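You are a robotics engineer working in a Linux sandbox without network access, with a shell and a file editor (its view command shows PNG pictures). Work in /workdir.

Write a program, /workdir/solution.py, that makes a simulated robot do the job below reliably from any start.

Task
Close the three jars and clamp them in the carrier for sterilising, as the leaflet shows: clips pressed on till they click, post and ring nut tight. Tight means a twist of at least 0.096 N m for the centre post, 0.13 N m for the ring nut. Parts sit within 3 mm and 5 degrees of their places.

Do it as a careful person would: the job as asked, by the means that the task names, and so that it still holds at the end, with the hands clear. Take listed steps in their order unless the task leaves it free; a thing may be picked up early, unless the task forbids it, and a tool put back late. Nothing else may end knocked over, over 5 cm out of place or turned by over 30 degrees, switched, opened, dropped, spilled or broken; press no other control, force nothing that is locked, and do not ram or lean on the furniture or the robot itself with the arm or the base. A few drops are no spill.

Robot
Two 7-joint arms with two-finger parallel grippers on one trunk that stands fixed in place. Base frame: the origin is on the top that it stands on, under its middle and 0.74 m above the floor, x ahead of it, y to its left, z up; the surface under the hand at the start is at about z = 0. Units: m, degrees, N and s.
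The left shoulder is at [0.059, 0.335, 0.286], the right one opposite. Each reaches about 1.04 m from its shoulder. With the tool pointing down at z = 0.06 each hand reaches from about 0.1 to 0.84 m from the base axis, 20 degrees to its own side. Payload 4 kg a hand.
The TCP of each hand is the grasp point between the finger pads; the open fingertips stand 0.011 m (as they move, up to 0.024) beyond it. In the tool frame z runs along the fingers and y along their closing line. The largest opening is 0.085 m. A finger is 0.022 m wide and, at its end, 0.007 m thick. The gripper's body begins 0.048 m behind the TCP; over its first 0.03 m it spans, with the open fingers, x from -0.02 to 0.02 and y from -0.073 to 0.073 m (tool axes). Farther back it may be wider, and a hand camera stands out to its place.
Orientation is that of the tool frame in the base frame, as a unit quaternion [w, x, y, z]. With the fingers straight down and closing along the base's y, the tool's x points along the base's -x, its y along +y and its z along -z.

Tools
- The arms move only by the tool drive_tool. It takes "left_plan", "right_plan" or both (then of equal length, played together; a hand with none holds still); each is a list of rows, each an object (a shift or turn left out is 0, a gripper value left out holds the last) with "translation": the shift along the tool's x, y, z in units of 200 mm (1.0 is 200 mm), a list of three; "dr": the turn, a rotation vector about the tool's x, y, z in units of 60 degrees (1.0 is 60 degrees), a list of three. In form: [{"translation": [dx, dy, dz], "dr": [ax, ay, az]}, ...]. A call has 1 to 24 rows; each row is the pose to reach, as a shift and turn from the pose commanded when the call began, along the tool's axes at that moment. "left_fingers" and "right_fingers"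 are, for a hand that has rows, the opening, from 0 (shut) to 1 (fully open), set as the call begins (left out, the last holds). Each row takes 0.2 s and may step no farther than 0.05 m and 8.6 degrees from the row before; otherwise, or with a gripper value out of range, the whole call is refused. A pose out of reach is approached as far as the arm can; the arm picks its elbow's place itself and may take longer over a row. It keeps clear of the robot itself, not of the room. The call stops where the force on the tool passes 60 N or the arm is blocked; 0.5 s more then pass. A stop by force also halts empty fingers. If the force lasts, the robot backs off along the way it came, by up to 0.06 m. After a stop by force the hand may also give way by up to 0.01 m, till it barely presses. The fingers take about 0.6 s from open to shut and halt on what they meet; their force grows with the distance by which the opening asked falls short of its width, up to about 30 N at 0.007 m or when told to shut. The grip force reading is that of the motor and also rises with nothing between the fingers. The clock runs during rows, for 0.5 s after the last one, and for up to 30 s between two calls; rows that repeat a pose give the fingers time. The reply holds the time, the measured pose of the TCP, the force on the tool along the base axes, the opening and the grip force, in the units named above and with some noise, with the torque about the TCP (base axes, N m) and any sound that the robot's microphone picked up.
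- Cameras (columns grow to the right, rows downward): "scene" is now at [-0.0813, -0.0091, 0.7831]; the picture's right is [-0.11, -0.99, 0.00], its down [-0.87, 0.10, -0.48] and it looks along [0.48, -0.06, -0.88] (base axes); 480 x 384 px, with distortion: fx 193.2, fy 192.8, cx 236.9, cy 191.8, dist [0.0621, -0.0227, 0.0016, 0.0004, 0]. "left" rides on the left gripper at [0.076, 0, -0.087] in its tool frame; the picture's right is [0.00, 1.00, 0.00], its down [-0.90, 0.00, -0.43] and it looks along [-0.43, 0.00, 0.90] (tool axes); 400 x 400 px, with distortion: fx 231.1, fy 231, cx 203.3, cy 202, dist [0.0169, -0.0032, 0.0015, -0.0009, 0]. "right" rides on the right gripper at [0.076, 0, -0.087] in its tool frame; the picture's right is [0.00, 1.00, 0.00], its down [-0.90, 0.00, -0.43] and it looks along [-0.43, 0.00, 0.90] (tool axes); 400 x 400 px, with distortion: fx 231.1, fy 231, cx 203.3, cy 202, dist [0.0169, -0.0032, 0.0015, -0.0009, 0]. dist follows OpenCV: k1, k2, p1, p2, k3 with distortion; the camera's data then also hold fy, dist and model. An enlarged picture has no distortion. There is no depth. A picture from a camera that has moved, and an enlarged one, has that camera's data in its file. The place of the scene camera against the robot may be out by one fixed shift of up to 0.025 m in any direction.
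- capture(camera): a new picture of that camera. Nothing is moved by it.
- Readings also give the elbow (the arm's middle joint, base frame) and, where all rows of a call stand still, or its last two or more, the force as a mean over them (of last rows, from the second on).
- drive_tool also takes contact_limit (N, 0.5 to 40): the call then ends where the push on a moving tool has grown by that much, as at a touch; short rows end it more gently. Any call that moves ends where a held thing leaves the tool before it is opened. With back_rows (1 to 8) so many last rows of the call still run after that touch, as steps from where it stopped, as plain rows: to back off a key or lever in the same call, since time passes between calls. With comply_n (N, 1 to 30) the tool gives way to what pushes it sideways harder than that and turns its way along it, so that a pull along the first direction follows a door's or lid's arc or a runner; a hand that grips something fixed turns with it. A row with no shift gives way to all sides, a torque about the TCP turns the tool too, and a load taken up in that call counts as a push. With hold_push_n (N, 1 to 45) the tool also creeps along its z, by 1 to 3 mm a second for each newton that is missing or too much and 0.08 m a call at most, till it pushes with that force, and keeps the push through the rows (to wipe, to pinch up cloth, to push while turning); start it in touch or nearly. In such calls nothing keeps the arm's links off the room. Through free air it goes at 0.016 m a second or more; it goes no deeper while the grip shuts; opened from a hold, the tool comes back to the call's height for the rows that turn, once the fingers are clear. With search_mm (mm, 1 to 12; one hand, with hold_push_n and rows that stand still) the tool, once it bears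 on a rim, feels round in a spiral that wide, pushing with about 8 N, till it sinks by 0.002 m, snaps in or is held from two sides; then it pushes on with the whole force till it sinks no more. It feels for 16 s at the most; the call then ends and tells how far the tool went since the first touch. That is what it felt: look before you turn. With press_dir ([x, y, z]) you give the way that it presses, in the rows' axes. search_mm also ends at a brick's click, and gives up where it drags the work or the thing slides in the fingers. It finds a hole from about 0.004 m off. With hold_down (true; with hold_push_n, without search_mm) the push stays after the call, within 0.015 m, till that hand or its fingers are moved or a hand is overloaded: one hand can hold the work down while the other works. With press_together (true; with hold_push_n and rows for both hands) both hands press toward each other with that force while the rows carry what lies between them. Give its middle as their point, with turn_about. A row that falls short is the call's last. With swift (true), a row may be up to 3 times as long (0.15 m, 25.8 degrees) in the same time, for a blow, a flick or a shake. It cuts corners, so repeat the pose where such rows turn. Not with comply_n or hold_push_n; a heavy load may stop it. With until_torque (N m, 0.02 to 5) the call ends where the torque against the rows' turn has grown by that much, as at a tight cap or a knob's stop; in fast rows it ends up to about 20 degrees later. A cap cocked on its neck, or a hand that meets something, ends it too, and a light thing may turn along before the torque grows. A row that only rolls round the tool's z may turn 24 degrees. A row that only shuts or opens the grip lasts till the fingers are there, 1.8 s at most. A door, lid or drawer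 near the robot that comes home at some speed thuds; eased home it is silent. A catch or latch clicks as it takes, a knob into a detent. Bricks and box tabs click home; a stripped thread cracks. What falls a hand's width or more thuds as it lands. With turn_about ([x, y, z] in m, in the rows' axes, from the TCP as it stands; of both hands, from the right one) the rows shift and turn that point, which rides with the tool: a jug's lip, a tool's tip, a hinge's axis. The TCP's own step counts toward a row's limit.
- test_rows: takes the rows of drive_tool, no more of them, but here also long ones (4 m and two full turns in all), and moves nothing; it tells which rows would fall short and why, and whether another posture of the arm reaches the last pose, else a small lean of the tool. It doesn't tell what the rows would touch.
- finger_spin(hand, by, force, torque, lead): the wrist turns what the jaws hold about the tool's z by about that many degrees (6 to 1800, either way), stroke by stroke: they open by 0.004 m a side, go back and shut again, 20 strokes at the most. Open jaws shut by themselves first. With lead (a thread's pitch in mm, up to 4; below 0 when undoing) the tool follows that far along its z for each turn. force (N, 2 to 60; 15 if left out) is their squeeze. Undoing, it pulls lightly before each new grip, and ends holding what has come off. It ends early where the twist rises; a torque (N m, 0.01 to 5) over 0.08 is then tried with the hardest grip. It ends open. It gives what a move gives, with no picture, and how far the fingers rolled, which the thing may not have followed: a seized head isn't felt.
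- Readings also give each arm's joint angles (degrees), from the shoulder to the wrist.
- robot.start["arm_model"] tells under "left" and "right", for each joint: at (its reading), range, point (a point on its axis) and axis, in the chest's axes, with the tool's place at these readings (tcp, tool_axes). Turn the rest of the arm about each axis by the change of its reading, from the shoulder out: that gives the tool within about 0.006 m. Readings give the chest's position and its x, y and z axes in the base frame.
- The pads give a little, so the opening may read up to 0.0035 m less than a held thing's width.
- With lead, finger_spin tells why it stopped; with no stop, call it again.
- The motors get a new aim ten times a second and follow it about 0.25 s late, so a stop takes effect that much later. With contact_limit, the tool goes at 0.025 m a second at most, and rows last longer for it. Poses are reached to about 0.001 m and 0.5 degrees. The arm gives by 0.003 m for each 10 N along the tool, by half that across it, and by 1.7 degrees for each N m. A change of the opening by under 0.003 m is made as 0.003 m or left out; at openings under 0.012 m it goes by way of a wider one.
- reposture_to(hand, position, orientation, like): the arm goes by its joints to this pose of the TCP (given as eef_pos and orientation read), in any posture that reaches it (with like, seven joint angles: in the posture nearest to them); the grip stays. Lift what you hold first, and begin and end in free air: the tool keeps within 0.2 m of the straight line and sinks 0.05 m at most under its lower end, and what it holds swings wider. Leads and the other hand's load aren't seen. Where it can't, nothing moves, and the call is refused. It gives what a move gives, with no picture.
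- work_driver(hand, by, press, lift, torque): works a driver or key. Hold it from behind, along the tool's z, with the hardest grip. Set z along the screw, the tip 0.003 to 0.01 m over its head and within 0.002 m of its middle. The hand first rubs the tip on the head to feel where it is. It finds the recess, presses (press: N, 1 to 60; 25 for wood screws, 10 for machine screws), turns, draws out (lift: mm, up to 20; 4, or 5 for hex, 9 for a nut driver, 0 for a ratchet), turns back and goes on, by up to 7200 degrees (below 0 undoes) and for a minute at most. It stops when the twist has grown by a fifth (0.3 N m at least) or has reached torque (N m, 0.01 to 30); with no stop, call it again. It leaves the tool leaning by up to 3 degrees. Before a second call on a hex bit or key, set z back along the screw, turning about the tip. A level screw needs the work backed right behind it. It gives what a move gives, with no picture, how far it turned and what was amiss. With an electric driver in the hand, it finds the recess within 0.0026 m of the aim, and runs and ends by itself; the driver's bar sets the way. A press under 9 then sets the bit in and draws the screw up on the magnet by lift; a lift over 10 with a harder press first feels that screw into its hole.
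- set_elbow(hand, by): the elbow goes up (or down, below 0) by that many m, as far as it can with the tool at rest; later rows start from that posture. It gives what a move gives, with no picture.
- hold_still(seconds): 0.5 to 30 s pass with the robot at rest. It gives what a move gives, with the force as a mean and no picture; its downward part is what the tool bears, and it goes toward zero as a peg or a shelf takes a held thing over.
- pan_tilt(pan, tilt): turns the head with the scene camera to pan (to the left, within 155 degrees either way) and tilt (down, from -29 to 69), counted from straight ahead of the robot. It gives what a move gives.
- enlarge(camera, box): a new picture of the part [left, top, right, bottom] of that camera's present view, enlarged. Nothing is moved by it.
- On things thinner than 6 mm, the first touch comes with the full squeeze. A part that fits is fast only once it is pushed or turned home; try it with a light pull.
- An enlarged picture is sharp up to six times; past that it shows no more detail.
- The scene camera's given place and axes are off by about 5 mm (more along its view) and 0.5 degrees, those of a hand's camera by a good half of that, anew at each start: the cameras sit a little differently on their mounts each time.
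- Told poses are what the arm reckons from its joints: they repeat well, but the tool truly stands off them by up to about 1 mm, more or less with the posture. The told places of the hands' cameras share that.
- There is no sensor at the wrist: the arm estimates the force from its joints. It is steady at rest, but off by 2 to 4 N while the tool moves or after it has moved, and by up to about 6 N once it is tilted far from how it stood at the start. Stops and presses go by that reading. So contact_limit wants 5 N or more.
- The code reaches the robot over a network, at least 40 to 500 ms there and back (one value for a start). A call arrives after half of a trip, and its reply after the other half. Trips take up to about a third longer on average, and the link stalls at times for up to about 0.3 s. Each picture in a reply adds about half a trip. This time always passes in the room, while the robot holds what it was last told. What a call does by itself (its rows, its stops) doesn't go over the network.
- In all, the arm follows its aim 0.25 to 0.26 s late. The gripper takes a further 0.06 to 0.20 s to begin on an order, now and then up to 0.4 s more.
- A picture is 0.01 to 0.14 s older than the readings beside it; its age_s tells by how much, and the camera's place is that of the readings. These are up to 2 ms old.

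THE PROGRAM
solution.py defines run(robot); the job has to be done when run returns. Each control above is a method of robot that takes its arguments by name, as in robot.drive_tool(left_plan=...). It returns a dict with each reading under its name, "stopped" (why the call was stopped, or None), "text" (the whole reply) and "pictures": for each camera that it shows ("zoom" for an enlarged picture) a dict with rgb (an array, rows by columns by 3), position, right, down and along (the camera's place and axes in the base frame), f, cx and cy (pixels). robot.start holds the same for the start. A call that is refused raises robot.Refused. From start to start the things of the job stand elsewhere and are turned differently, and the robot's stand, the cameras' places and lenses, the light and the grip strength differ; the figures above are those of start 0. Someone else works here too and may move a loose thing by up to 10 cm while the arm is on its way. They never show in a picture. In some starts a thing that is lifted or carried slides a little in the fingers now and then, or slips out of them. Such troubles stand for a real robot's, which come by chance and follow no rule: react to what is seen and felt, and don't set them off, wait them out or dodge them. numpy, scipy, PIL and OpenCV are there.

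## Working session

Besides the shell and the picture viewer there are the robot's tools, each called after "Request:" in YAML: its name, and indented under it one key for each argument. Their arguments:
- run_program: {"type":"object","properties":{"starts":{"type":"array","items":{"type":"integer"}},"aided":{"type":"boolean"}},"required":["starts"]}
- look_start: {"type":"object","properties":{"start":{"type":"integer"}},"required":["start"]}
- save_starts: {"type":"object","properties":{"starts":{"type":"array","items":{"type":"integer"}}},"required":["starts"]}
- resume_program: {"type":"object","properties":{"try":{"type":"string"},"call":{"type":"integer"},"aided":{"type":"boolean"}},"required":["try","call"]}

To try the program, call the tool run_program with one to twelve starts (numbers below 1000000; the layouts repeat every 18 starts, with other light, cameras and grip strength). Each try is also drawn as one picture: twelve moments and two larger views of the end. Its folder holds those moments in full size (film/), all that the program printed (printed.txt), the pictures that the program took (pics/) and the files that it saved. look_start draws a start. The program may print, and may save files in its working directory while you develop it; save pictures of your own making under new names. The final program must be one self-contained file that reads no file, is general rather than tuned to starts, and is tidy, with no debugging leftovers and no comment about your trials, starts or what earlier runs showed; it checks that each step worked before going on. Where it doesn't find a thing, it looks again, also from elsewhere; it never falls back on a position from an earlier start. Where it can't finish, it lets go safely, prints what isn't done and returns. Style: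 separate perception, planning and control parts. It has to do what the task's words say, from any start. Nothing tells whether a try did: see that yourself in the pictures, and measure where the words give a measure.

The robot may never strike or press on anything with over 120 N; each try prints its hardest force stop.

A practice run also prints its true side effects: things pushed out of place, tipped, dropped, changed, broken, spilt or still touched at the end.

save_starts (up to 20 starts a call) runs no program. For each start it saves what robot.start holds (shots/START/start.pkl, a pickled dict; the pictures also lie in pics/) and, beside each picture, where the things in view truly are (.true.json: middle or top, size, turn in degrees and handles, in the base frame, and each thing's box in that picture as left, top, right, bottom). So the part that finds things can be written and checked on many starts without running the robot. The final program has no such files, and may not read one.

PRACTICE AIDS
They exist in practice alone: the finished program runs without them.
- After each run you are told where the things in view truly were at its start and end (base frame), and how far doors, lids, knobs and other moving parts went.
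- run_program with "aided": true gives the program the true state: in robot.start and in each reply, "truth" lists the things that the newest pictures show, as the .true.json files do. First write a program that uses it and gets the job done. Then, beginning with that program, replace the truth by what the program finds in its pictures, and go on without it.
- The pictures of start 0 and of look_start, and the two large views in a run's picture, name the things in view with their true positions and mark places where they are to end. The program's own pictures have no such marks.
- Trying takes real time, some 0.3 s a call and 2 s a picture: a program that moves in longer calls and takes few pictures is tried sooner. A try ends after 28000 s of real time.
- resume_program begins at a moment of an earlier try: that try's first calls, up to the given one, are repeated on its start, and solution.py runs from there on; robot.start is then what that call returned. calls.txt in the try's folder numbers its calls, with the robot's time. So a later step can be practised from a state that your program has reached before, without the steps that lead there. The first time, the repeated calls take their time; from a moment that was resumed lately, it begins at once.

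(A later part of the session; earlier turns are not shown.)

```bash
cd /workdir; cat src/00_head.py src/20_parts.py src/46_grips.py; sed -n 8,14p src/30_picture.py; sed -n 50,75p src/34_search.py
```

```text
"""Closes three jars and clamps them in the sterilising carrier.

The steps follow the leaflet: centre post, jars, seals, lids, clips, holder, ring nut.
Lengths are in metres and angles in degrees; a pose is a 4 x 4 matrix in the base frame.
"""
import contextlib
import copy
import functools
import itertools

import cv2
import numpy as np
from scipy import ndimage
from scipy.spatial import ConvexHull
from scipy.spatial.transform import Rotation

MM = 0.001
X, Y, Z = np.eye(3)


class Setback(Exception):
    """A step did not work out, but may be tried again."""


class Unreachable(Setback):
    """There is no free way to a pose."""


def persist(step, *arguments, tries=3):
    """Takes a step, and takes it again if it does not work out."""
    for _ in range(tries - 1):
        with contextlib.suppress(Setback):
            return step(*arguments)
    return step(*arguments)


# ======================================================================================
# The parts
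# ======================================================================================

def block(xs, ys, zs, pose=np.eye(4)):
    return Box(xs, ys, zs, pose, scale=MM)


class Kind:
    """A kind of part, in a frame that has z up and its origin under the middle when it stands.

    solids give its shape; where it is of glass, shown are the edges that can be seen and opaque
    what hides things. A turn about z by period leaves it as it was (0: any turn does).
    rests are the directions in its frame that may point up when it lies on the table.
    colour is a hue, the spread of that hue and the least saturation.
    Rounded edges make it look smaller than it is: looks is the share that shows and the doubt about that.
    """

    def __init__(self, name, solids, period, rests=(Z,), colour=None, shown=None, opaque=None, spacing=2 * MM,
                 looks=(0.996, 0.005)):
        self.name, self.solids, self.period, self.rests, self.colour = name, solids, period, unit(rests), colour
        self.opaque = solids if opaque is None else opaque
        self.edges = np.concatenate([solid.edges(spacing) for solid in shown or solids])
        self.surface = np.concatenate([solid.surface(1.5 * spacing) for solid in solids])
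        self.hull = self.surface[ConvexHull(self.surface).vertices]
        self.extents = np.c_[self.hull.min(0), self.hull.max(0)]
        self.middle = self.extents.mean(1) * (1 if period == 360 else Z)
        self.radius = norm(self.hull - self.middle).max()
        self.outline = self.surface[::len(self.surface) // 150 + 1]
        share, self.doubt = looks
        self.edges[:, :3] = self.middle + share * (self.edges[:, :3] - self.middle)
        self.edges[:, 6] *= share


RED, ORANGE, BRASS, GREEN, PALE_GREEN = (7, 7, 0.45), (18, 6, 0.7), (41, 8, 0.78), (143, 25, 0.33), (130, 45, 0.16)
BOARD_TOP, STICK_HEIGHT = 10 * MM, 8 * MM
CARRIER_ON_BOARD = shift(0.04, 0, BOARD_TOP) @ turn(Z, 60)
RING_PLACES = [turn(Z, angle) @ shift(57 * MM, 0, 0) for angle in (0, 120, 240)]

BOARD = Kind("board", [block((-150, 150), (-350, 350), (0, 10))], 180, spacing=8 * MM)
STICKS = Kind("sticks", [block((-30, 30), (side * 8, side * 14), (-STICK_HEIGHT / MM, 0)) for side in (1, -1)], 180)
CARRIER = Kind("carrier", [Cylinder(98, (0, 6.5)), Cylinder(95, (6.5, 8.7)), Cylinder(11, (8.7, 14.3)), Cylinder(4, (14.3, 29))]
               + [Cylinder(31.2, (8.7, 18.7), 29, place) for place in RING_PLACES], 120,
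               spacing=4 * MM, looks=(0.996, 0.002))
POST = Kind("post", [Cylinder(9, (0, 97.5)), Cylinder(4, (97.5, 123)), Cylinder(2.9, (123, 124.3))], 0, (Z, X), BRASS,
            looks=(0.995, 0.02))
JAR = Kind("jar", [Cylinder(27.5, (0, 66.5)), Cylinder(31, (66.5, 70.5)), Cylinder(22.5, (70.5, 80))], 0,
           (Z, X + 0.05 * Z), RED, opaque=[Cylinder(24.9, (4.5, 59.5))], looks=(0.998, 0.002),
           shown=[Cylinder(24.9, (4.5, 59.5)), Cylinder(27.5, (1, 65)), Circle(31, 66.5), Circle(31, 70.5),
                  Circle(22.7, 70.5), Circle(21.4, 79.8), Circle(20, 78)])
SEAL = Kind("seal", [Cylinder(30.5, (0, 2.5), 23.1), block((30, 37.7), (-5, 5), (0, 2.5))], 360, colour=ORANGE,
            looks=(1.0, 0.002))
LID = Kind("lid", [Cylinder(30.7, (0, 12.3)), Cylinder(12.1, (12.3, 15))], 0, (Z, -Z), PALE_GREEN, opaque=[], looks=(0.993, 0.003),
           shown=[Cylinder(30.7, (0.2, 10.7)), Circle(29, 12.4), Circle(24.6, 0), Circle(23.7, 7.8),
                  Circle(12.1, 12.3), Circle(12.1, 15)])
CLIP = Kind("clip", [block((-34, 34), (-7, 7), (26, 28)), block((-9, 9), (-7, 7), (38, 40))]
            + [block((side * a, side * b), (-7, 7), zs) for side in (1, -1)
               for a, b, zs in ((32.4, 34, (0, 26)), (30.4, 32.4, (1, 3)), (7, 9, (28, 38)))], 180, (Z, Y, X, -Z))
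HOLDER = Kind("holder", [Cylinder(14, (0, 16.2), 4.4)]
              + [block((12, 65.8), (-7.5, 7.5), (0.5, 3.8), turn(Z, angle)) for angle in (0, 120, 240)], 120, (Z, -Z), GREEN,
              looks=(0.997, 0.012))
NUT = Kind("nut", [Cylinder(13.9, (0, 14.1)), Cylinder(12, (14.1, 17.2)), Torus(15.9, 6.4, shift(0, 0, 34.1 * MM) @ turn(X, 90))],
           180, (Z, Y - 0.29 * Z, Y + 0.8 * X, Y - 0.8 * X), BRASS)

STOCK = {SEAL: 3, HOLDER: 1, JAR: 3, LID: 3, NUT: 1, POST: 1, CLIP: 3}


class Part:
    """One thing on the table, with its pose as last seen; it is lost while that pose is not to be trusted."""

    def __init__(self, kind, pose):
        self.kind, self.pose = kind, pose
        self.held = self.lost = self.fitted = False

    def middle(self):
        return carry(self.pose, self.kind.middle)

    def placed(self, solids):
        return [moved(solid, self.pose) for solid in solids]

    def tilt(self):
        return angle_between(self.pose[:3, 2], Z)

    def foot(self):
        return carry(self.pose, self.kind.hull)[:, 2].min()

    def bounds(self):
        return Box(*self.kind.extents, self.pose)


# ======================================================================================
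# Planning: grips
# ======================================================================================

DOWN = np.diag([-1.0, 1, -1, 1])
BACK_OFF = 0.045


def backed_off(tool, distance=BACK_OFF):
    return tool @ shift(0, 0, -distance)


def lifted(pose, height):
    return shift(0, 0, height) @ pose


def pitch(tools):
    return angle_between(tools[..., :3, 2], -Z)


class Grip:
    """A way to hold a kind of part: the tool's pose in the part's frame, and the width between the pads.

    seats tells whether the part can be fitted to its place with this grip. approach is the tool's pose before
    the fingers close; where it differs, they turn the part in line as they do.
    """

    def __init__(self, fingertips, width, seats, cost):
        self.pose = self.approach = backed_off(fingertips, fingertip(width))
        self.width, self.opening, self.seats, self.cost = width, min(width + 12 * MM, FULL_OPENING), seats, cost

    def askew(self, axis, angle):
        twin = copy.copy(self)
        twin.approach = self.pose @ turned_about(np.eye(4), (fingertip(self.width) - 6 * MM) * Z, axis, angle)
        twin.opening, twin.cost = self.opening + 0.35 * MM * angle, self.cost + 5 * angle
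        return twin

    def fits_round(self, kind):
        """Whether the open hand comes in without touching the part."""
        way = np.array([inverse(backed_off(self.approach, back)) for back in (0, 0.01, 0.02)])
        return nearest(empty_hand(self.opening).solids, carry(way, kind.surface)).min() > 2 * MM


def grip_family(width, tips, turns=range(0, 360, 15), axes=np.eye(4), seats=False, cost=0):
    """Grips from above some axes, closing along their y and turned about their z.

    Each tip gives the tool's lean towards x and the x and z of the fingertips; lengths are in millimetres.
    """
    return [Grip(axes @ turn(Z, angle) @ shift(x * MM, 0, z * MM) @ turn(Y, lean) @ DOWN, width * MM, seats, cost)
            for angle in turns for lean, x, z in tips]


def both_ways(*tips):
    return [(side * lean, side * x, z) for lean, x, z in tips for side in ((1, -1) if lean else (1,))]


def leg_pinches():
    """Grips on one leg of a clip, from its edge or its tip; they get it out of a corner."""
    tips = [(lean, 11 * np.cos(np.radians(lean)) - 22.5, 11 * np.sin(np.radians(lean)) - 5.5) for lean in range(0, 91, 15)]
    tips += [(-15, -9, -2.7), (-30, -6, 0)]
    return [grip for leg, side, flip in itertools.product((1, -1), repeat=3) for grip in grip_family(
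        3.6, [(flip * lean, flip * x, z) for lean, x, z in tips], (90 - 90 * flip,),
        frame(leg * 32.2 * MM * X, -side * X, side * Y), cost=150)]


ALONG_X, ALONG_Y = (90, 270), (0, 180)
TAB_TIPS = [(0, 44.5, -4), (-15, 45.1, -1.2), (-25, 45.5, 0.6), (-29, 45.5, 1.4), (-35, 45.5, 2.5)]
GRIPS = {
    POST: grip_family(18, [(0, 0, 70)], seats=True) + grip_family(18, [(35, 1, 66), (45, 0, 66), (55, -1, 66), (90, -7, 55)]),
    JAR: grip_family(62, [(0, 0, 58)], seats=True) + grip_family(62, both_ways((15, 0, 59)), seats=True, cost=40)
    + grip_family(55, [(40, 0, 20), (47, -3, 22), (55, -5, 26)] + both_ways((70, -8, 30), (90, -8, 36), (110, -8, 40))),
    SEAL: grip_family(10, TAB_TIPS, (0,), seats=True)
    + grip_family(10, [(-lean, -x, z) for lean, x, z in TAB_TIPS], (180,), seats=True, cost=60)
    + grip_family(10, [(0, 44.5, 0.7), (-15, 44, 3.5)], (0,), seats=True, cost=400)
    + grip_family(10, [(0, -44.5, 0.7), (15, -44, 3.5)], (180,), seats=True, cost=460),
    LID: grip_family(61.4, [(0, 0, 2.5)], seats=True)
    + grip_family(61.4, both_ways((15, -3, 5), (25, -4, 6.7), (35, -5, 8.5), (45, -5.5, 10)), seats=True, cost=60),
    CLIP: grip_family(18, [(0, 0, 28.8)], ALONG_X, seats=True)
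    + grip_family(68, both_ways((35, 3.5, 12), (45, 2.3, 12), (55, 0.8, 13), (70, -1.7, 16), (90, -5.5, 15), (110, -1.7, 16)), ALONG_X)
    + grip_family(18, both_ways((35, 3.5, 32.3), (45, 2.3, 34.8), (90, -5.5, 40.5)), ALONG_X, cost=40)
    + grip_family(14, both_ways((0, 0, 20), (15, 0, 21), (30, 0, 22), (45, 0, 22)), ALONG_Y)
    + [grip for side in (1, -1) for grip in grip_family(
        14, both_ways((0, 0, -5.5), (15, 0, -2.7), (28, 0, -0.4)), ALONG_Y, shift(0, 0, 33 * MM) @ turn(X, side * 90))]
    + leg_pinches(),
    HOLDER: grip_family(28, both_ways((0, 0, 5.5), (15, 0, 8.2)), seats=True),
    NUT: grip_family(6.4, [(0, 0, 19)], ALONG_Y, seats=True) + grip_family(6.4, both_ways((25, 0, 32)), ALONG_Y)
    + grip_family(27.8, both_ways((75, -3, 7.5), (90, -6, 7), (105, -4, 6)), range(0, 360, 10)),
}
SEAL_PRESSES = [grip_family(52, [(0, 0, 2.5)], (side * 45, side * 225)) for side in (1, -1)]
SAFE_LEANS = {NUT: (0, 12, 22), JAR: (0, 10)}


@functools.cache
def skew_grips(kind):
    """Grips that come in askew on the thin places of a kind, for where there is no room for any other."""
    grips = [grip.askew(turn(Y, way)[:3, 0], angle) for grip in GRIPS[kind] if grip.width < 15 * MM
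             for angle in (18, 33) for way in range(0, 360, 45)]
    return [grip for grip in grips if grip.fits_round(kind)]



class Camera:
    """A camera; error is the move from where it is told to be to where it truly is, cast the colour it gives to grey."""

    def __init__(self, data, tool=np.eye(4)):
        self.error, self.cast = np.eye(4), np.ones(3, np.float32)
        self.f, self.centre = data["f"], np.array([data["cx"], data["cy"]])
        inner = grid(*(ticks(low, high, 2.5 * MM) for low, high in kind.extents))
        self.core = thinned(inner[nearest(kind.opaque or kind.solids, inner) < -0.7 * MM], 23) if kind.colour else None

    def project(self, poses, picture):
        """For each pose the edge points that show, the directions of their normals, and the stretches' weights."""
        eye = picture.pose[:3, 3]
        sides = (np.einsum("nji,nj->ni", poses[:, :3, :3], eye - carry(poses, self.kind.middle)) @ self.SIDES.T).argmax(1)
        points, tangents = outline(self.kind.edges[self.samples[sides]], poses, eye)
        along = picture.project(points + MM * tangents) - picture.project(points)
        normals = np.round(np.arctan2(along[..., 0], -along[..., 1]) / np.pi * EDGE_DIRECTIONS)
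        return points, normals.astype(np.int32) % EDGE_DIRECTIONS, self.weights[sides]


@functools.cache
def template(kind):
    return Template(kind)


def weighted_samples(picture, maps, points, layers, weights, shifts):
    """Sums (poses, sums, shifts) over what some layers of maps hold where shifted points show in a picture."""
    maps[:, [0, -1]] = maps[:, :, [0, -1]] = 0
    points, moves = np.float32(carry(inverse(picture.pose), points))[..., None], np.float32(shifts @ picture.pose[:3, :3]).T
    sums, (_, height, width) = [], maps.shape
    for batch in np.array_split(np.arange(len(points)), len(points) * len(shifts) // 2000 + 1):
        scale = np.float32(picture.f) / np.maximum(points[batch, :, 2] + moves[2], 0.01)
        column, row = (np.clip((points[batch, :, k] + moves[k]) * scale + np.float32(picture.centre[k] + 0.5),
```

```bash
cd /workdir && ls src tools dev && wc -l src/*.py && awk 'length>120{print FILENAME":"FNR": "$0}' src/*.py && cat build.sh
```

```text
dev:
all.py
dbg.py
exp_nut.py
exp_seal.py
old
solution_fallback.py
survey.py

src:
00_head.py
10_geometry.py
20_parts.py
30_picture.py
32_fit.py
34_search.py
40_kin.py
42_space.py
44_views.py
46_grips.py
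48_moves.py
50_arm.py
60_lookout.py
70_handler.py
80_job.py
90_run.py

tools:
boards.pkl
cam.py
data.py
ed.py
elbow.py
final.py
fitik.py
gripcheck.py
h2.py
hits.py
idents.py
lg.sh
lint.py
mock.py
mont.py
moved.py
pc2.py
plancheck.py
rank.py
red.py
red2.py
red3.py
red4.py
red5.py
red6.py
rl.py
sh.sh
sightcheck.py
sizes.py
st.py
startcheck.py
t1.py
t2.py
t3.py
t4.py
t5.py
track.py
truths.py
viz.py
    36 src/00_head.py
   229 src/10_geometry.py
    90 src/20_parts.py
   114 src/30_picture.py
   128 src/32_fit.py
   209 src/34_search.py
   107 src/40_kin.py
   397 src/42_space.py
    52 src/44_views.py
   100 src/46_grips.py
   258 src/48_moves.py
   213 src/50_arm.py
   326 src/60_lookout.py
   153 src/70_handler.py
   181 src/80_job.py
    12 src/90_run.py
  2605 total
src/20_parts.py:42: CARRIER = Kind("carrier", [Cylinder(98, (0, 6.5)), Cylinder(95, (6.5, 8.7)), Cylinder(11, (8.7, 14.3)), Cylinder(4, (14.3, 29))]
src/20_parts.py:53: LID = Kind("lid", [Cylinder(30.7, (0, 12.3)), Cylinder(12.1, (12.3, 15))], 0, (Z, -Z), PALE_GREEN, opaque=[], looks=(0.993, 0.003),
src/20_parts.py:60:               + [block((12, 65.8), (-7.5, 7.5), (0.5, 3.8), turn(Z, angle)) for angle in (0, 120, 240)], 120, (Z, -Z), GREEN,
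src/20_parts.py:62: NUT = Kind("nut", [Cylinder(13.9, (0, 14.1)), Cylinder(12, (14.1, 17.2)), Torus(15.9, 6.4, shift(0, 0, 34.1 * MM) @ turn(X, 90))],
src/30_picture.py:10:     """A camera; error is the move from where it is told to be to where it truly is, cast the colour it gives to grey."""
src/32_fit.py:56:         places = steps[1:-1] + np.clip((after - before) / np.maximum(4 * here - 2 * before - 2 * after, 1e-6), -0.5, 0.5)
src/34_search.py:56:         sides = (np.einsum("nji,nj->ni", poses[:, :3, :3], eye - carry(poses, self.kind.middle)) @ self.SIDES.T).argmax(1)
src/34_search.py:71:     points, moves = np.float32(carry(inverse(picture.pose), points))[..., None], np.float32(shifts @ picture.pose[:3, :3]).T
src/40_kin.py:89:         elbow = along * unit(reach) + np.sqrt(upper ** 2 - along ** 2) * np.c_[np.sin(swivel), np.cos(swivel)] @ across.T
src/42_space.py:94:         + [(3, 5, share, 0.052) for share in (0.25, 0.5, 0.75)] + [(3, 5, 1.0, 0.06), (5, 6, 0.5, 0.047), (5, 6, 1.0, 0.044)]
src/42_space.py:120:         return sorted(self.arms, key=lambda arm: 0.24 * (arm is not busy if busy else arm.resting) - self.aside(arm, point))
src/42_space.py:220:             and all(room[run].min() > min(room[end], room[-1]) - 2 * MM for run, end in ((lead, 0), (tail, -1)) if len(run)))
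src/46_grips.py:59:     tips = [(lean, 11 * np.cos(np.radians(lean)) - 22.5, 11 * np.sin(np.radians(lean)) - 5.5) for lean in range(0, 91, 15)]
src/46_grips.py:69:     POST: grip_family(18, [(0, 0, 70)], seats=True) + grip_family(18, [(35, 1, 66), (45, 0, 66), (55, -1, 66), (90, -7, 55)]),
src/46_grips.py:79:     + grip_family(68, both_ways((35, 3.5, 12), (45, 2.3, 12), (55, 0.8, 13), (70, -1.7, 16), (90, -5.5, 15), (110, -1.7, 16)), ALONG_X)
src/48_moves.py:56:             for outward, height, lean in ((3.5, 13.5, 12), (3.5, 4, 12), (-2.3, 3.2, 12), (-2.3, 1.3, 0), (0.3, 1.3, 0))]
src/48_moves.py:161:         for cost, index, posture in self.holds(arm, part, grips, tools, np.array([grip.cost for grip in grips]), arm.posture):
src/48_moves.py:242:         """The simplest move for any of the loose parts that belong on a seat; one that lies on the carrier goes first."""
src/50_arm.py:91:         """Turns the tool clockwise round the vertical through a point, by step in each row, sinking by lead for each turn."""
src/50_arm.py:93:         return self.drive([lifted(turned_about(self.aim, point, -Z, turned), -lead * turned / 360) for turned in angles], **options)
src/50_arm.py:97:         reply = self.link.call("finger_spin", hand=self.side, by=angle, force=20, lead=np.sign(angle) * lead / MM, **options)
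src/50_arm.py:187:     RESTS = {"left": shift(0.08, 0.42, 0.33) @ turn(Z, 150) @ DOWN, "right": shift(0.17, -0.26, 0.44) @ turn(Z, 180) @ DOWN}
src/60_lookout.py:98:         fit = Fit(CARRIER, self.carrier.pose, pictures, leeway((5, 5, 0.01), (0.01, 0.01, 5)), WIDE_REACHES, calibrate=True)
src/60_lookout.py:235:         """Looks for the lost parts where they were, then round there, then all over the table; one of a kind is needed."""
src/60_lookout.py:308:             slid = max([slid] + [self.fit_load(arm, picture, guess) for guess in slips(arm.tool, still.guess)], key=clarity)
src/70_handler.py:121:         """Bears on a part with the fingertips, held as in one of some grips, and returns by how much they stay above."""
src/80_job.py:19:         ways = {POST: self.screw_post, SEAL: self.roll_seal, LID: self.seat_lid, CLIP: self.press_clip, NUT: self.screw_nut}
src/80_job.py:44:         if not any(max(self.handler.press(seal, grips, push) for grips in SEAL_PRESSES) < 2 * MM for push in SEAL_PUSHES):
#!/bin/bash
# build.sh [experiment file [state.pkl]]: without one, the final program
cd /workdir
if [ -n "$1" ]; then cat $(ls src/*.py | grep -v 90_) dev/dbg.py "$1" > solution.py; else cat src/*.py > solution.py; fi
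if [ -n "$2" ]; then echo "BLOB='$(base64 -w0 $2)'" >> solution.py; fi
python3 -m py_compile solution.py && rm -rf __pycache__
```

```bash
cd /workdir && cat src/00_head.py src/10_geometry.py src/20_parts.py src/30_picture.py
```

```text
"""Closes three jars and clamps them in the sterilising carrier.

The steps follow the leaflet: centre post, jars, seals, lids, clips, holder, ring nut.
Lengths are in metres and angles in degrees; a pose is a 4 x 4 matrix in the base frame.
"""
import contextlib
import copy
import functools
import itertools

import cv2
import numpy as np
from scipy import ndimage
from scipy.spatial import ConvexHull
from scipy.spatial.transform import Rotation

MM = 0.001
X, Y, Z = np.eye(3)


class Setback(Exception):
    """A step did not work out, but may be tried again."""


class Unreachable(Setback):
    """There is no free way to a pose."""


def persist(step, *arguments, tries=3):
    """Takes a step, and takes it again if it does not work out."""
    for _ in range(tries - 1):
        with contextlib.suppress(Setback):
            return step(*arguments)
    return step(*arguments)


# ======================================================================================
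# Geometry
# ======================================================================================

def norm(v):
    v = np.asarray(v)
    return np.sqrt(np.einsum("...i,...i", v, v))


def unit(v):
    v = np.asarray(v, float)
    return v / np.maximum(norm(v), 1e-12)[..., None]


def wrap(angle, period=360.0):
    return (angle + period / 2) % period - period / 2


def heading(angle):
    return np.array([np.cos(np.radians(angle)), np.sin(np.radians(angle)), 0.0])


def bearing(v):
    return np.degrees(np.arctan2(v[1], v[0]))


def angle_between(a, b):
    return np.degrees(np.arccos(np.clip(np.sum(unit(a) * unit(b), axis=-1), -1, 1)))


def shift(x, y=None, z=None):
    pose = np.eye(4)
    pose[:3, 3] = x if y is None else (x, y, z)
    return pose


def turn(axis, angle):
    pose = np.eye(4)
    pose[:3, :3] = Rotation.from_rotvec(unit(axis) * np.radians(angle)).as_matrix()
    return pose


def frame(origin, y_axis, z_axis):
    """The pose with this z axis and a y axis as near to the given one as can be."""
    z_axis = unit(z_axis)
    x_axis = unit(np.cross(y_axis, z_axis))
    pose = shift(origin)
    pose[:3, :3] = np.c_[x_axis, np.cross(z_axis, x_axis), z_axis]
    return pose


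def inverse(pose):
    return np.linalg.inv(pose)


def carry(pose, points):
    """Points (n, 3) moved by a pose, or by each of a stack of poses."""
    points = np.asarray(points, float)
    moved = points @ np.swapaxes(pose[..., :3, :3], -1, -2)
    return moved + (pose[..., None, :3, 3] if points.ndim > 1 else pose[..., :3, 3])


def twist(vector):
    """The small move given by a shift and a rotation vector (radians)."""
    pose = shift(vector[:3])
    pose[:3, :3] = Rotation.from_rotvec(vector[3:]).as_matrix()
    return pose


def turn_vector(a, b):
    """The rotation vector, in the axes of a, that turns pose a into pose b."""
    return Rotation.from_matrix(a[:3, :3].T @ b[:3, :3]).as_rotvec(degrees=True)


def turns_between(a, b):
    """The angles by which poses are turned against each other."""
    return np.degrees(np.arccos(np.clip(((a[..., :3, :3] * b[..., :3, :3]).sum((-1, -2)) - 1) / 2, -1, 1)))


def gap(a, b):
    """The distance and the angle between two poses."""
    return norm(a[:3, 3] - b[:3, 3]), norm(turn_vector(a, b))


def turned_about(pose, point, axis, angle):
    return shift(point) @ turn(axis, angle) @ shift(-np.asarray(point)) @ pose


def line(a, b, step=0.04, angle=7.5, extra_turns=0, rows=1):
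    """At least so many rows of evenly spaced poses from just after a to b; turns about the vertical may be added."""
    swing = Rotation.from_matrix(b[:3, :3] @ a[:3, :3].T)
    spin = 2 * np.degrees(np.arctan2(*swing.as_quat(canonical=True)[2:]))
    lean = (Rotation.from_euler("z", -spin, degrees=True) * swing).as_rotvec(degrees=True)
    spin += 360 * extra_turns
    count = max(norm(b[:3, 3] - a[:3, 3]) / step, np.hypot(spin, norm(lean)) / angle, rows, 1)
    share = np.linspace(0, 1, int(np.ceil(count - 1e-6)) + 1)[1:, None]
    turns = (Rotation.from_rotvec(share * spin * Z, degrees=True)
             * Rotation.from_rotvec(share * lean, degrees=True))
    poses = np.tile(np.eye(4), (len(share), 1, 1))
    poses[:, :3, :3] = turns.as_matrix() @ a[:3, :3]
    poses[:, :3, 3] = a[:3, 3] + share * (b[:3, 3] - a[:3, 3])
    return poses


def polyline(poses, **spacing):
    return np.concatenate([line(a, b, **spacing) for a, b in zip(poses, poses[1:])])


def ticks(low, high, spacing):
    """The middles of equal stretches, none longer than spacing."""
    count = max(1, int(np.ceil((high - low) / spacing - 1e-6)))
    return low + (np.arange(count) + 0.5) * (high - low) / count


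def grid(*axes):
    return np.stack(np.meshgrid(*axes, indexing="ij"), -1).reshape(-1, len(axes))


def spokes(radius, spacing):
    angles = ticks(0, 2 * np.pi, min(spacing / radius, 0.5))
    return np.c_[np.cos(angles), np.sin(angles), 0 * angles]


def edge_rows(pose, points, tangents, bulge=0.0):
    """Rows of point, tangent and bulge; the outline of a round body lies a bulge beside its centre line."""
    tangents = np.broadcast_to(tangents, points.shape) @ pose[:3, :3].T
    return np.c_[carry(pose, points), tangents, np.full(len(points), bulge)]


class Box:
    """A box given by its extents along the axes of a pose."""

    def __init__(self, xs, ys, zs, pose=np.eye(4), scale=1.0):
        low, high = np.sort(np.array([xs, ys, zs], float) * scale).T
        self.half = (high - low) / 2
        self.pose = pose @ shift((high + low) / 2)

    def distance(self, points):
        beyond = np.abs((points - self.pose[:3, 3]) @ self.pose[:3, :3]) - self.half
        deepest = np.maximum(np.maximum(beyond[..., 0], beyond[..., 1]), beyond[..., 2])
        return norm(np.maximum(beyond, 0)) + np.minimum(deepest, 0)

    def corners(self):
        return carry(self.pose, np.array(list(itertools.product((-1, 1), repeat=3))) * self.half)

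    def surface(self, spacing):
        steps = [np.linspace(-h, h, int(np.ceil(2 * h / spacing)) + 1) for h in self.half]
        points = grid(*steps)
        return carry(self.pose, points[(np.abs(points) > self.half - 1e-9).any(1)])

    def edges(self, spacing):
        rows = []
        for axis, signs in itertools.product(range(3), itertools.product((-1, 1), repeat=2)):
            if self.half[axis] > 1.5 * MM:
                along = ticks(-self.half[axis], self.half[axis], spacing)[:, None] * np.eye(3)[axis]
                rows.append(edge_rows(self.pose, along + np.insert(signs, axis, 0) * self.half, np.eye(3)[axis]))
        return np.concatenate(rows)


class Cylinder:
    """A cylinder or tube round the z axis of a pose; its sizes are given in millimetres."""

    def __init__(self, radius, heights, bore=0.0, pose=np.eye(4)):
        self.radius, self.bore, self.pose = radius * MM, bore * MM, pose
        self.low, self.high = np.array(heights) * MM
        self.walls = [self.radius, self.bore] if bore else [self.radius]

    def distance(self, points):
        local = (points - self.pose[:3, 3]) @ self.pose[:3, :3]
        r, z = norm(local[..., :2]), local[..., 2]
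        across = np.maximum(r - self.radius, self.bore - r) if self.bore else r - self.radius
        along = np.maximum(z - self.high, self.low - z)
        return np.hypot(np.maximum(across, 0), np.maximum(along, 0)) + np.minimum(np.maximum(across, along), 0)

    def surface(self, spacing):
        heights = np.linspace(self.low, self.high, int(np.ceil((self.high - self.low) / spacing)) + 1)
        circles = [(self.radius, z) for z in heights]
        circles += itertools.product(np.arange(self.bore or spacing / 2, self.radius, spacing), (self.low, self.high))
        return carry(self.pose, np.concatenate([r * spokes(r, spacing) + z * Z for r, z in circles]))

    def edges(self, spacing):
        rows = [edge_rows(self.pose, r * spokes(r, spacing) + z * Z, np.cross(Z, spokes(r, spacing)))
                for r, z in itertools.product(self.walls, (self.low, self.high))]
        axis = ticks(self.low, self.high, spacing)[:, None] * Z
        return np.concatenate(rows + [edge_rows(self.pose, axis, Z, side * self.radius) for side in (1, -1)])


class Circle:
    """An edge alone, round the z axis of a pose; its sizes are given in millimetres."""

    def __init__(self, radius, height, pose=np.eye(4)):
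        self.radius, self.height, self.pose = radius * MM, height * MM, pose

    def edges(self, spacing):
        out = spokes(self.radius, spacing)
        return edge_rows(self.pose, self.radius * out + self.height * Z, np.cross(Z, out))


class Torus:
    """A ring of round section about the z axis of a pose; its sizes are given in millimetres."""

    def __init__(self, radius, thickness, pose):
        self.radius, self.tube, self.pose = radius * MM, thickness / 2 * MM, pose

    def distance(self, points):
        local = (points - self.pose[:3, 3]) @ self.pose[:3, :3]
        return np.hypot(norm(local[..., :2]) - self.radius, local[..., 2]) - self.tube

    def surface(self, spacing):
        out = spokes(self.radius, spacing)
        return carry(self.pose, np.concatenate([self.radius * out + self.tube * n for n in (out, -out, Z, -Z)]))

    def edges(self, spacing):
        out = spokes(self.radius, spacing)
        return np.concatenate([edge_rows(self.pose, self.radius * out, np.cross(Z, out), side * self.tube)
                               for side in (1, -1)])


def moved(solid, pose):
    twin = copy.copy(solid)
    twin.pose = pose @ solid.pose
    return twin


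def nearest(solids, points):
    """The signed distance from each point to the nearest of some solids."""
    return np.min([solid.distance(points) for solid in solids], axis=0)


# ======================================================================================
# The parts
# ======================================================================================

def block(xs, ys, zs, pose=np.eye(4)):
    return Box(xs, ys, zs, pose, scale=MM)


class Kind:
    """A kind of part, in a frame that has z up and its origin under the middle when it stands.

    solids give its shape; where it is of glass, shown are the edges that can be seen and opaque
    what hides things. A turn about z by period leaves it as it was (0: any turn does).
    rests are the directions in its frame that may point up when it lies on the table.
    colour is a hue, the spread of that hue and the least saturation.
    Rounded edges make it look smaller than it is: looks is the share that shows and the doubt about that.
    """

    def __init__(self, name, solids, period, rests=(Z,), colour=None, shown=None, opaque=None, spacing=2 * MM,
                 looks=(0.996, 0.005)):
        self.name, self.solids, self.period, self.rests, self.colour = name, solids, period, unit(rests), colour
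        self.opaque = solids if opaque is None else opaque
        self.edges = np.concatenate([solid.edges(spacing) for solid in shown or solids])
        self.surface = np.concatenate([solid.surface(1.5 * spacing) for solid in solids])
        self.hull = self.surface[ConvexHull(self.surface).vertices]
        self.extents = np.c_[self.hull.min(0), self.hull.max(0)]
        self.middle = self.extents.mean(1) * (1 if period == 360 else Z)
        self.radius = norm(self.hull - self.middle).max()
        self.outline = self.surface[::len(self.surface) // 150 + 1]
        share, self.doubt = looks
        self.edges[:, :3] = self.middle + share * (self.edges[:, :3] - self.middle)
        self.edges[:, 6] *= share


RED, ORANGE, BRASS, GREEN, PALE_GREEN = (7, 7, 0.45), (18, 6, 0.7), (41, 8, 0.78), (143, 25, 0.33), (130, 45, 0.16)
BOARD_TOP, STICK_HEIGHT = 10 * MM, 8 * MM
CARRIER_ON_BOARD = shift(0.04, 0, BOARD_TOP) @ turn(Z, 60)
RING_PLACES = [turn(Z, angle) @ shift(57 * MM, 0, 0) for angle in (0, 120, 240)]

BOARD = Kind("board", [block((-150, 150), (-350, 350), (0, 10))], 180, spacing=8 * MM)
STICKS = Kind("sticks", [block((-30, 30), (side * 8, side * 14), (-STICK_HEIGHT / MM, 0)) for side in (1, -1)], 180)
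CARRIER = Kind("carrier", [Cylinder(98, (0, 6.5)), Cylinder(95, (6.5, 8.7)), Cylinder(11, (8.7, 14.3)), Cylinder(4, (14.3, 29))]
               + [Cylinder(31.2, (8.7, 18.7), 29, place) for place in RING_PLACES], 120,
               spacing=4 * MM, looks=(0.996, 0.002))
POST = Kind("post", [Cylinder(9, (0, 97.5)), Cylinder(4, (97.5, 123)), Cylinder(2.9, (123, 124.3))], 0, (Z, X), BRASS,
            looks=(0.995, 0.02))
JAR = Kind("jar", [Cylinder(27.5, (0, 66.5)), Cylinder(31, (66.5, 70.5)), Cylinder(22.5, (70.5, 80))], 0,
           (Z, X + 0.05 * Z), RED, opaque=[Cylinder(24.9, (4.5, 59.5))], looks=(0.998, 0.002),
           shown=[Cylinder(24.9, (4.5, 59.5)), Cylinder(27.5, (1, 65)), Circle(31, 66.5), Circle(31, 70.5),
                  Circle(22.7, 70.5), Circle(21.4, 79.8), Circle(20, 78)])
SEAL = Kind("seal", [Cylinder(30.5, (0, 2.5), 23.1), block((30, 37.7), (-5, 5), (0, 2.5))], 360, colour=ORANGE,
            looks=(1.0, 0.002))
LID = Kind("lid", [Cylinder(30.7, (0, 12.3)), Cylinder(12.1, (12.3, 15))], 0, (Z, -Z), PALE_GREEN, opaque=[], looks=(0.993, 0.003),
           shown=[Cylinder(30.7, (0.2, 10.7)), Circle(29, 12.4), Circle(24.6, 0), Circle(23.7, 7.8),
                  Circle(12.1, 12.3), Circle(12.1, 15)])
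CLIP = Kind("clip", [block((-34, 34), (-7, 7), (26, 28)), block((-9, 9), (-7, 7), (38, 40))]
            + [block((side * a, side * b), (-7, 7), zs) for side in (1, -1)
               for a, b, zs in ((32.4, 34, (0, 26)), (30.4, 32.4, (1, 3)), (7, 9, (28, 38)))], 180, (Z, Y, X, -Z))
HOLDER = Kind("holder", [Cylinder(14, (0, 16.2), 4.4)]
              + [block((12, 65.8), (-7.5, 7.5), (0.5, 3.8), turn(Z, angle)) for angle in (0, 120, 240)], 120, (Z, -Z), GREEN,
              looks=(0.997, 0.012))
NUT = Kind("nut", [Cylinder(13.9, (0, 14.1)), Cylinder(12, (14.1, 17.2)), Torus(15.9, 6.4, shift(0, 0, 34.1 * MM) @ turn(X, 90))],
           180, (Z, Y - 0.29 * Z, Y + 0.8 * X, Y - 0.8 * X), BRASS)

STOCK = {SEAL: 3, HOLDER: 1, JAR: 3, LID: 3, NUT: 1, POST: 1, CLIP: 3}


class Part:
    """One thing on the table, with its pose as last seen; it is lost while that pose is not to be trusted."""

    def __init__(self, kind, pose):
        self.kind, self.pose = kind, pose
        self.held = self.lost = self.fitted = False

    def middle(self):
        return carry(self.pose, self.kind.middle)

    def placed(self, solids):
        return [moved(solid, self.pose) for solid in solids]

    def tilt(self):
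        return angle_between(self.pose[:3, 2], Z)

    def foot(self):
        return carry(self.pose, self.kind.hull)[:, 2].min()

    def bounds(self):
        return Box(*self.kind.extents, self.pose)


# ======================================================================================
# Perception: pictures
# ======================================================================================

CLEAR_EDGE = 5.0
EDGE_DIRECTIONS = 12


class Camera:
    """A camera; error is the move from where it is told to be to where it truly is, cast the colour it gives to grey."""

    def __init__(self, data, tool=np.eye(4)):
        self.error, self.cast = np.eye(4), np.ones(3, np.float32)
        self.f, self.centre = data["f"], np.array([data["cx"], data["cy"]])
        self.size = np.array(data["rgb"].shape[1::-1])
        self.mount = inverse(tool) @ frame(data["position"], data["down"], data["along"])

    def window(self, tool, target, radius):
        """The box to enlarge so that it shows a ball, as nearly as the field of view allows."""
        seen = carry(inverse(tool @ self.mount @ self.error), target)
        depth = max(seen[2], radius)
        share = np.clip(2 * self.f * radius * max(norm(seen), depth) / depth ** 2 / self.size.min(), 1 / 6, 1)
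        size = np.ceil(share * self.size)
        corner = np.clip(np.round(self.centre + self.f * seen[:2] / depth - size / 2), 0, self.size - size)
        return [int(v) for v in (*corner, *(corner + size))]


class Picture:
    """An enlarged, and so undistorted, picture. tool is the pose of the hand that took it, and hand its solids."""

    def __init__(self, data, camera, tool=np.eye(4), hand=()):
        self.camera, self.tool, self.hand = camera, tool, hand
        self.rgb = np.asarray(data["rgb"], np.float32)
        self.f, self.centre = data["f"], np.array([data["cx"], data["cy"]])
        self.size = np.array(self.rgb.shape[1::-1])

    @property
    def pose(self):
        return self.tool @ self.camera.mount @ self.camera.error

    def tones(self):
        """Brightness, red over green and yellow over blue, all as logarithms."""
        return np.log(self.rgb + 12) @ np.float32([[1 / 3, 1, 0.5], [1 / 3, -1, 0.5], [1 / 3, 0, -1]])

    def slopes(self):
        """The structure tensor (xx, xy, yy) of the tones, in units of the picture's grain."""
        smooth = cv2.GaussianBlur(self.tones, (0, 0), 0.9)
        across, down = (cv2.Sobel(smooth, -1, *order, scale=1 / 8) for order in ((1, 0), (0, 1)))
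        grain = np.maximum(np.percentile(np.hypot(across, down), 35, axis=(0, 1)), 0.002).astype(np.float32)
        across, down = across / grain, down / grain
        return np.dstack([(a * b).sum(-1) for a, b in ((across, across), (across, down), (down, down))])

    def contrast(self, pixels, normals):
        """The strength of edges at pixels (n, m, 2) that run square to normals (n, 2)."""
        xx, xy, yy = np.moveaxis(cv2.remap(self.slopes, pixels.astype(np.float32), None, cv2.INTER_CUBIC), -1, 0)
        nx, ny = normals.T[..., None]
        across = nx * nx * xx + 2 * nx * ny * xy + ny * ny * yy
        return np.sqrt(np.maximum(across - 1.5 * (xx + yy - across), 0))

    def edge_maps(self, reach):
        """For each of some directions, how clearly an edge with that normal stands out within reach pixels."""
        xx, xy, yy = np.moveaxis(self.slopes, -1, 0)
        total, maps = xx + yy + 1e-6, []
        disc = cv2.getStructuringElement(cv2.MORPH_ELLIPSE, (2 * reach + 1,) * 2)
        for nx, ny in np.float32([heading(180 * k / EDGE_DIRECTIONS)[:2] for k in range(EDGE_DIRECTIONS)]):
            aligned = (nx * nx * xx + 2 * nx * ny * xy + ny * ny * yy) / total
            near = cv2.dilate(aligned ** 6 * total / (total + CLEAR_EDGE ** 2), disc)
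            maps.append(cv2.GaussianBlur(near, (0, 0), reach / 2) - cv2.blur(near, (10 * reach + 21,) * 2))
        return np.stack(maps)

    def colour_map(self, hue, spread, least):
        balanced = cv2.GaussianBlur(self.rgb, (0, 0), 1) / self.camera.cast
        hues, saturations, _ = np.moveaxis(cv2.cvtColor(balanced, cv2.COLOR_RGB2HSV), -1, 0)
        return np.exp(-0.5 * (wrap(hues - hue) / spread) ** 2) * np.clip(4 * saturations / least - 3, 0, 1)

    def colours_at(self, points):
        pixels = self.project(points)
        columns, rows = pixels[self.inside(pixels)].astype(int).T
        return self.rgb[rows, columns]

    def project(self, points, pose=None):
        pose = self.pose if pose is None else pose
        seen = (points - pose[:3, 3]) @ pose[:3, :3]
        return self.centre + self.f * seen[..., :2] / np.maximum(seen[..., 2:], 1e-3)

    def inside(self, pixels, border=2):
        return ((pixels > border) & (pixels < self.size - 1 - border)).all(-1)


def colour_cast(pictures, board):
    """The colour in which some pictures of one camera show the grey board."""
    points = carry(board, grid(*(ticks(low, high, 0.01) for low, high in BOARD.extents[:2]), (BOARD_TOP,)))
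    colours = np.concatenate([picture.colours_at(points) for picture in pictures]) + 1
    return np.median(colours / colours.mean(1, keepdims=True), axis=0)


def hidden(points, eye, solids, reach=0.12):
    """Whether any of the solids lies on the first stretch of the way from each point to the eye."""
    if not len(solids):
        return np.zeros(len(points), bool)
    way, gone = unit(eye - points), np.full(len(points), 0.6 * MM)
    length, blocked = np.minimum(norm(eye - points) - 0.03, reach), np.zeros(len(points), bool)
    for _ in range(40):
        live = np.flatnonzero(~blocked & (gone < length))
        if not len(live):
            break
        free = nearest(solids, points[live] + gone[live, None] * way[live])
        blocked[live] = free < -0.1 * MM
        gone[live] += np.maximum(free, 0) + 0.7 * MM
    return blocked
```

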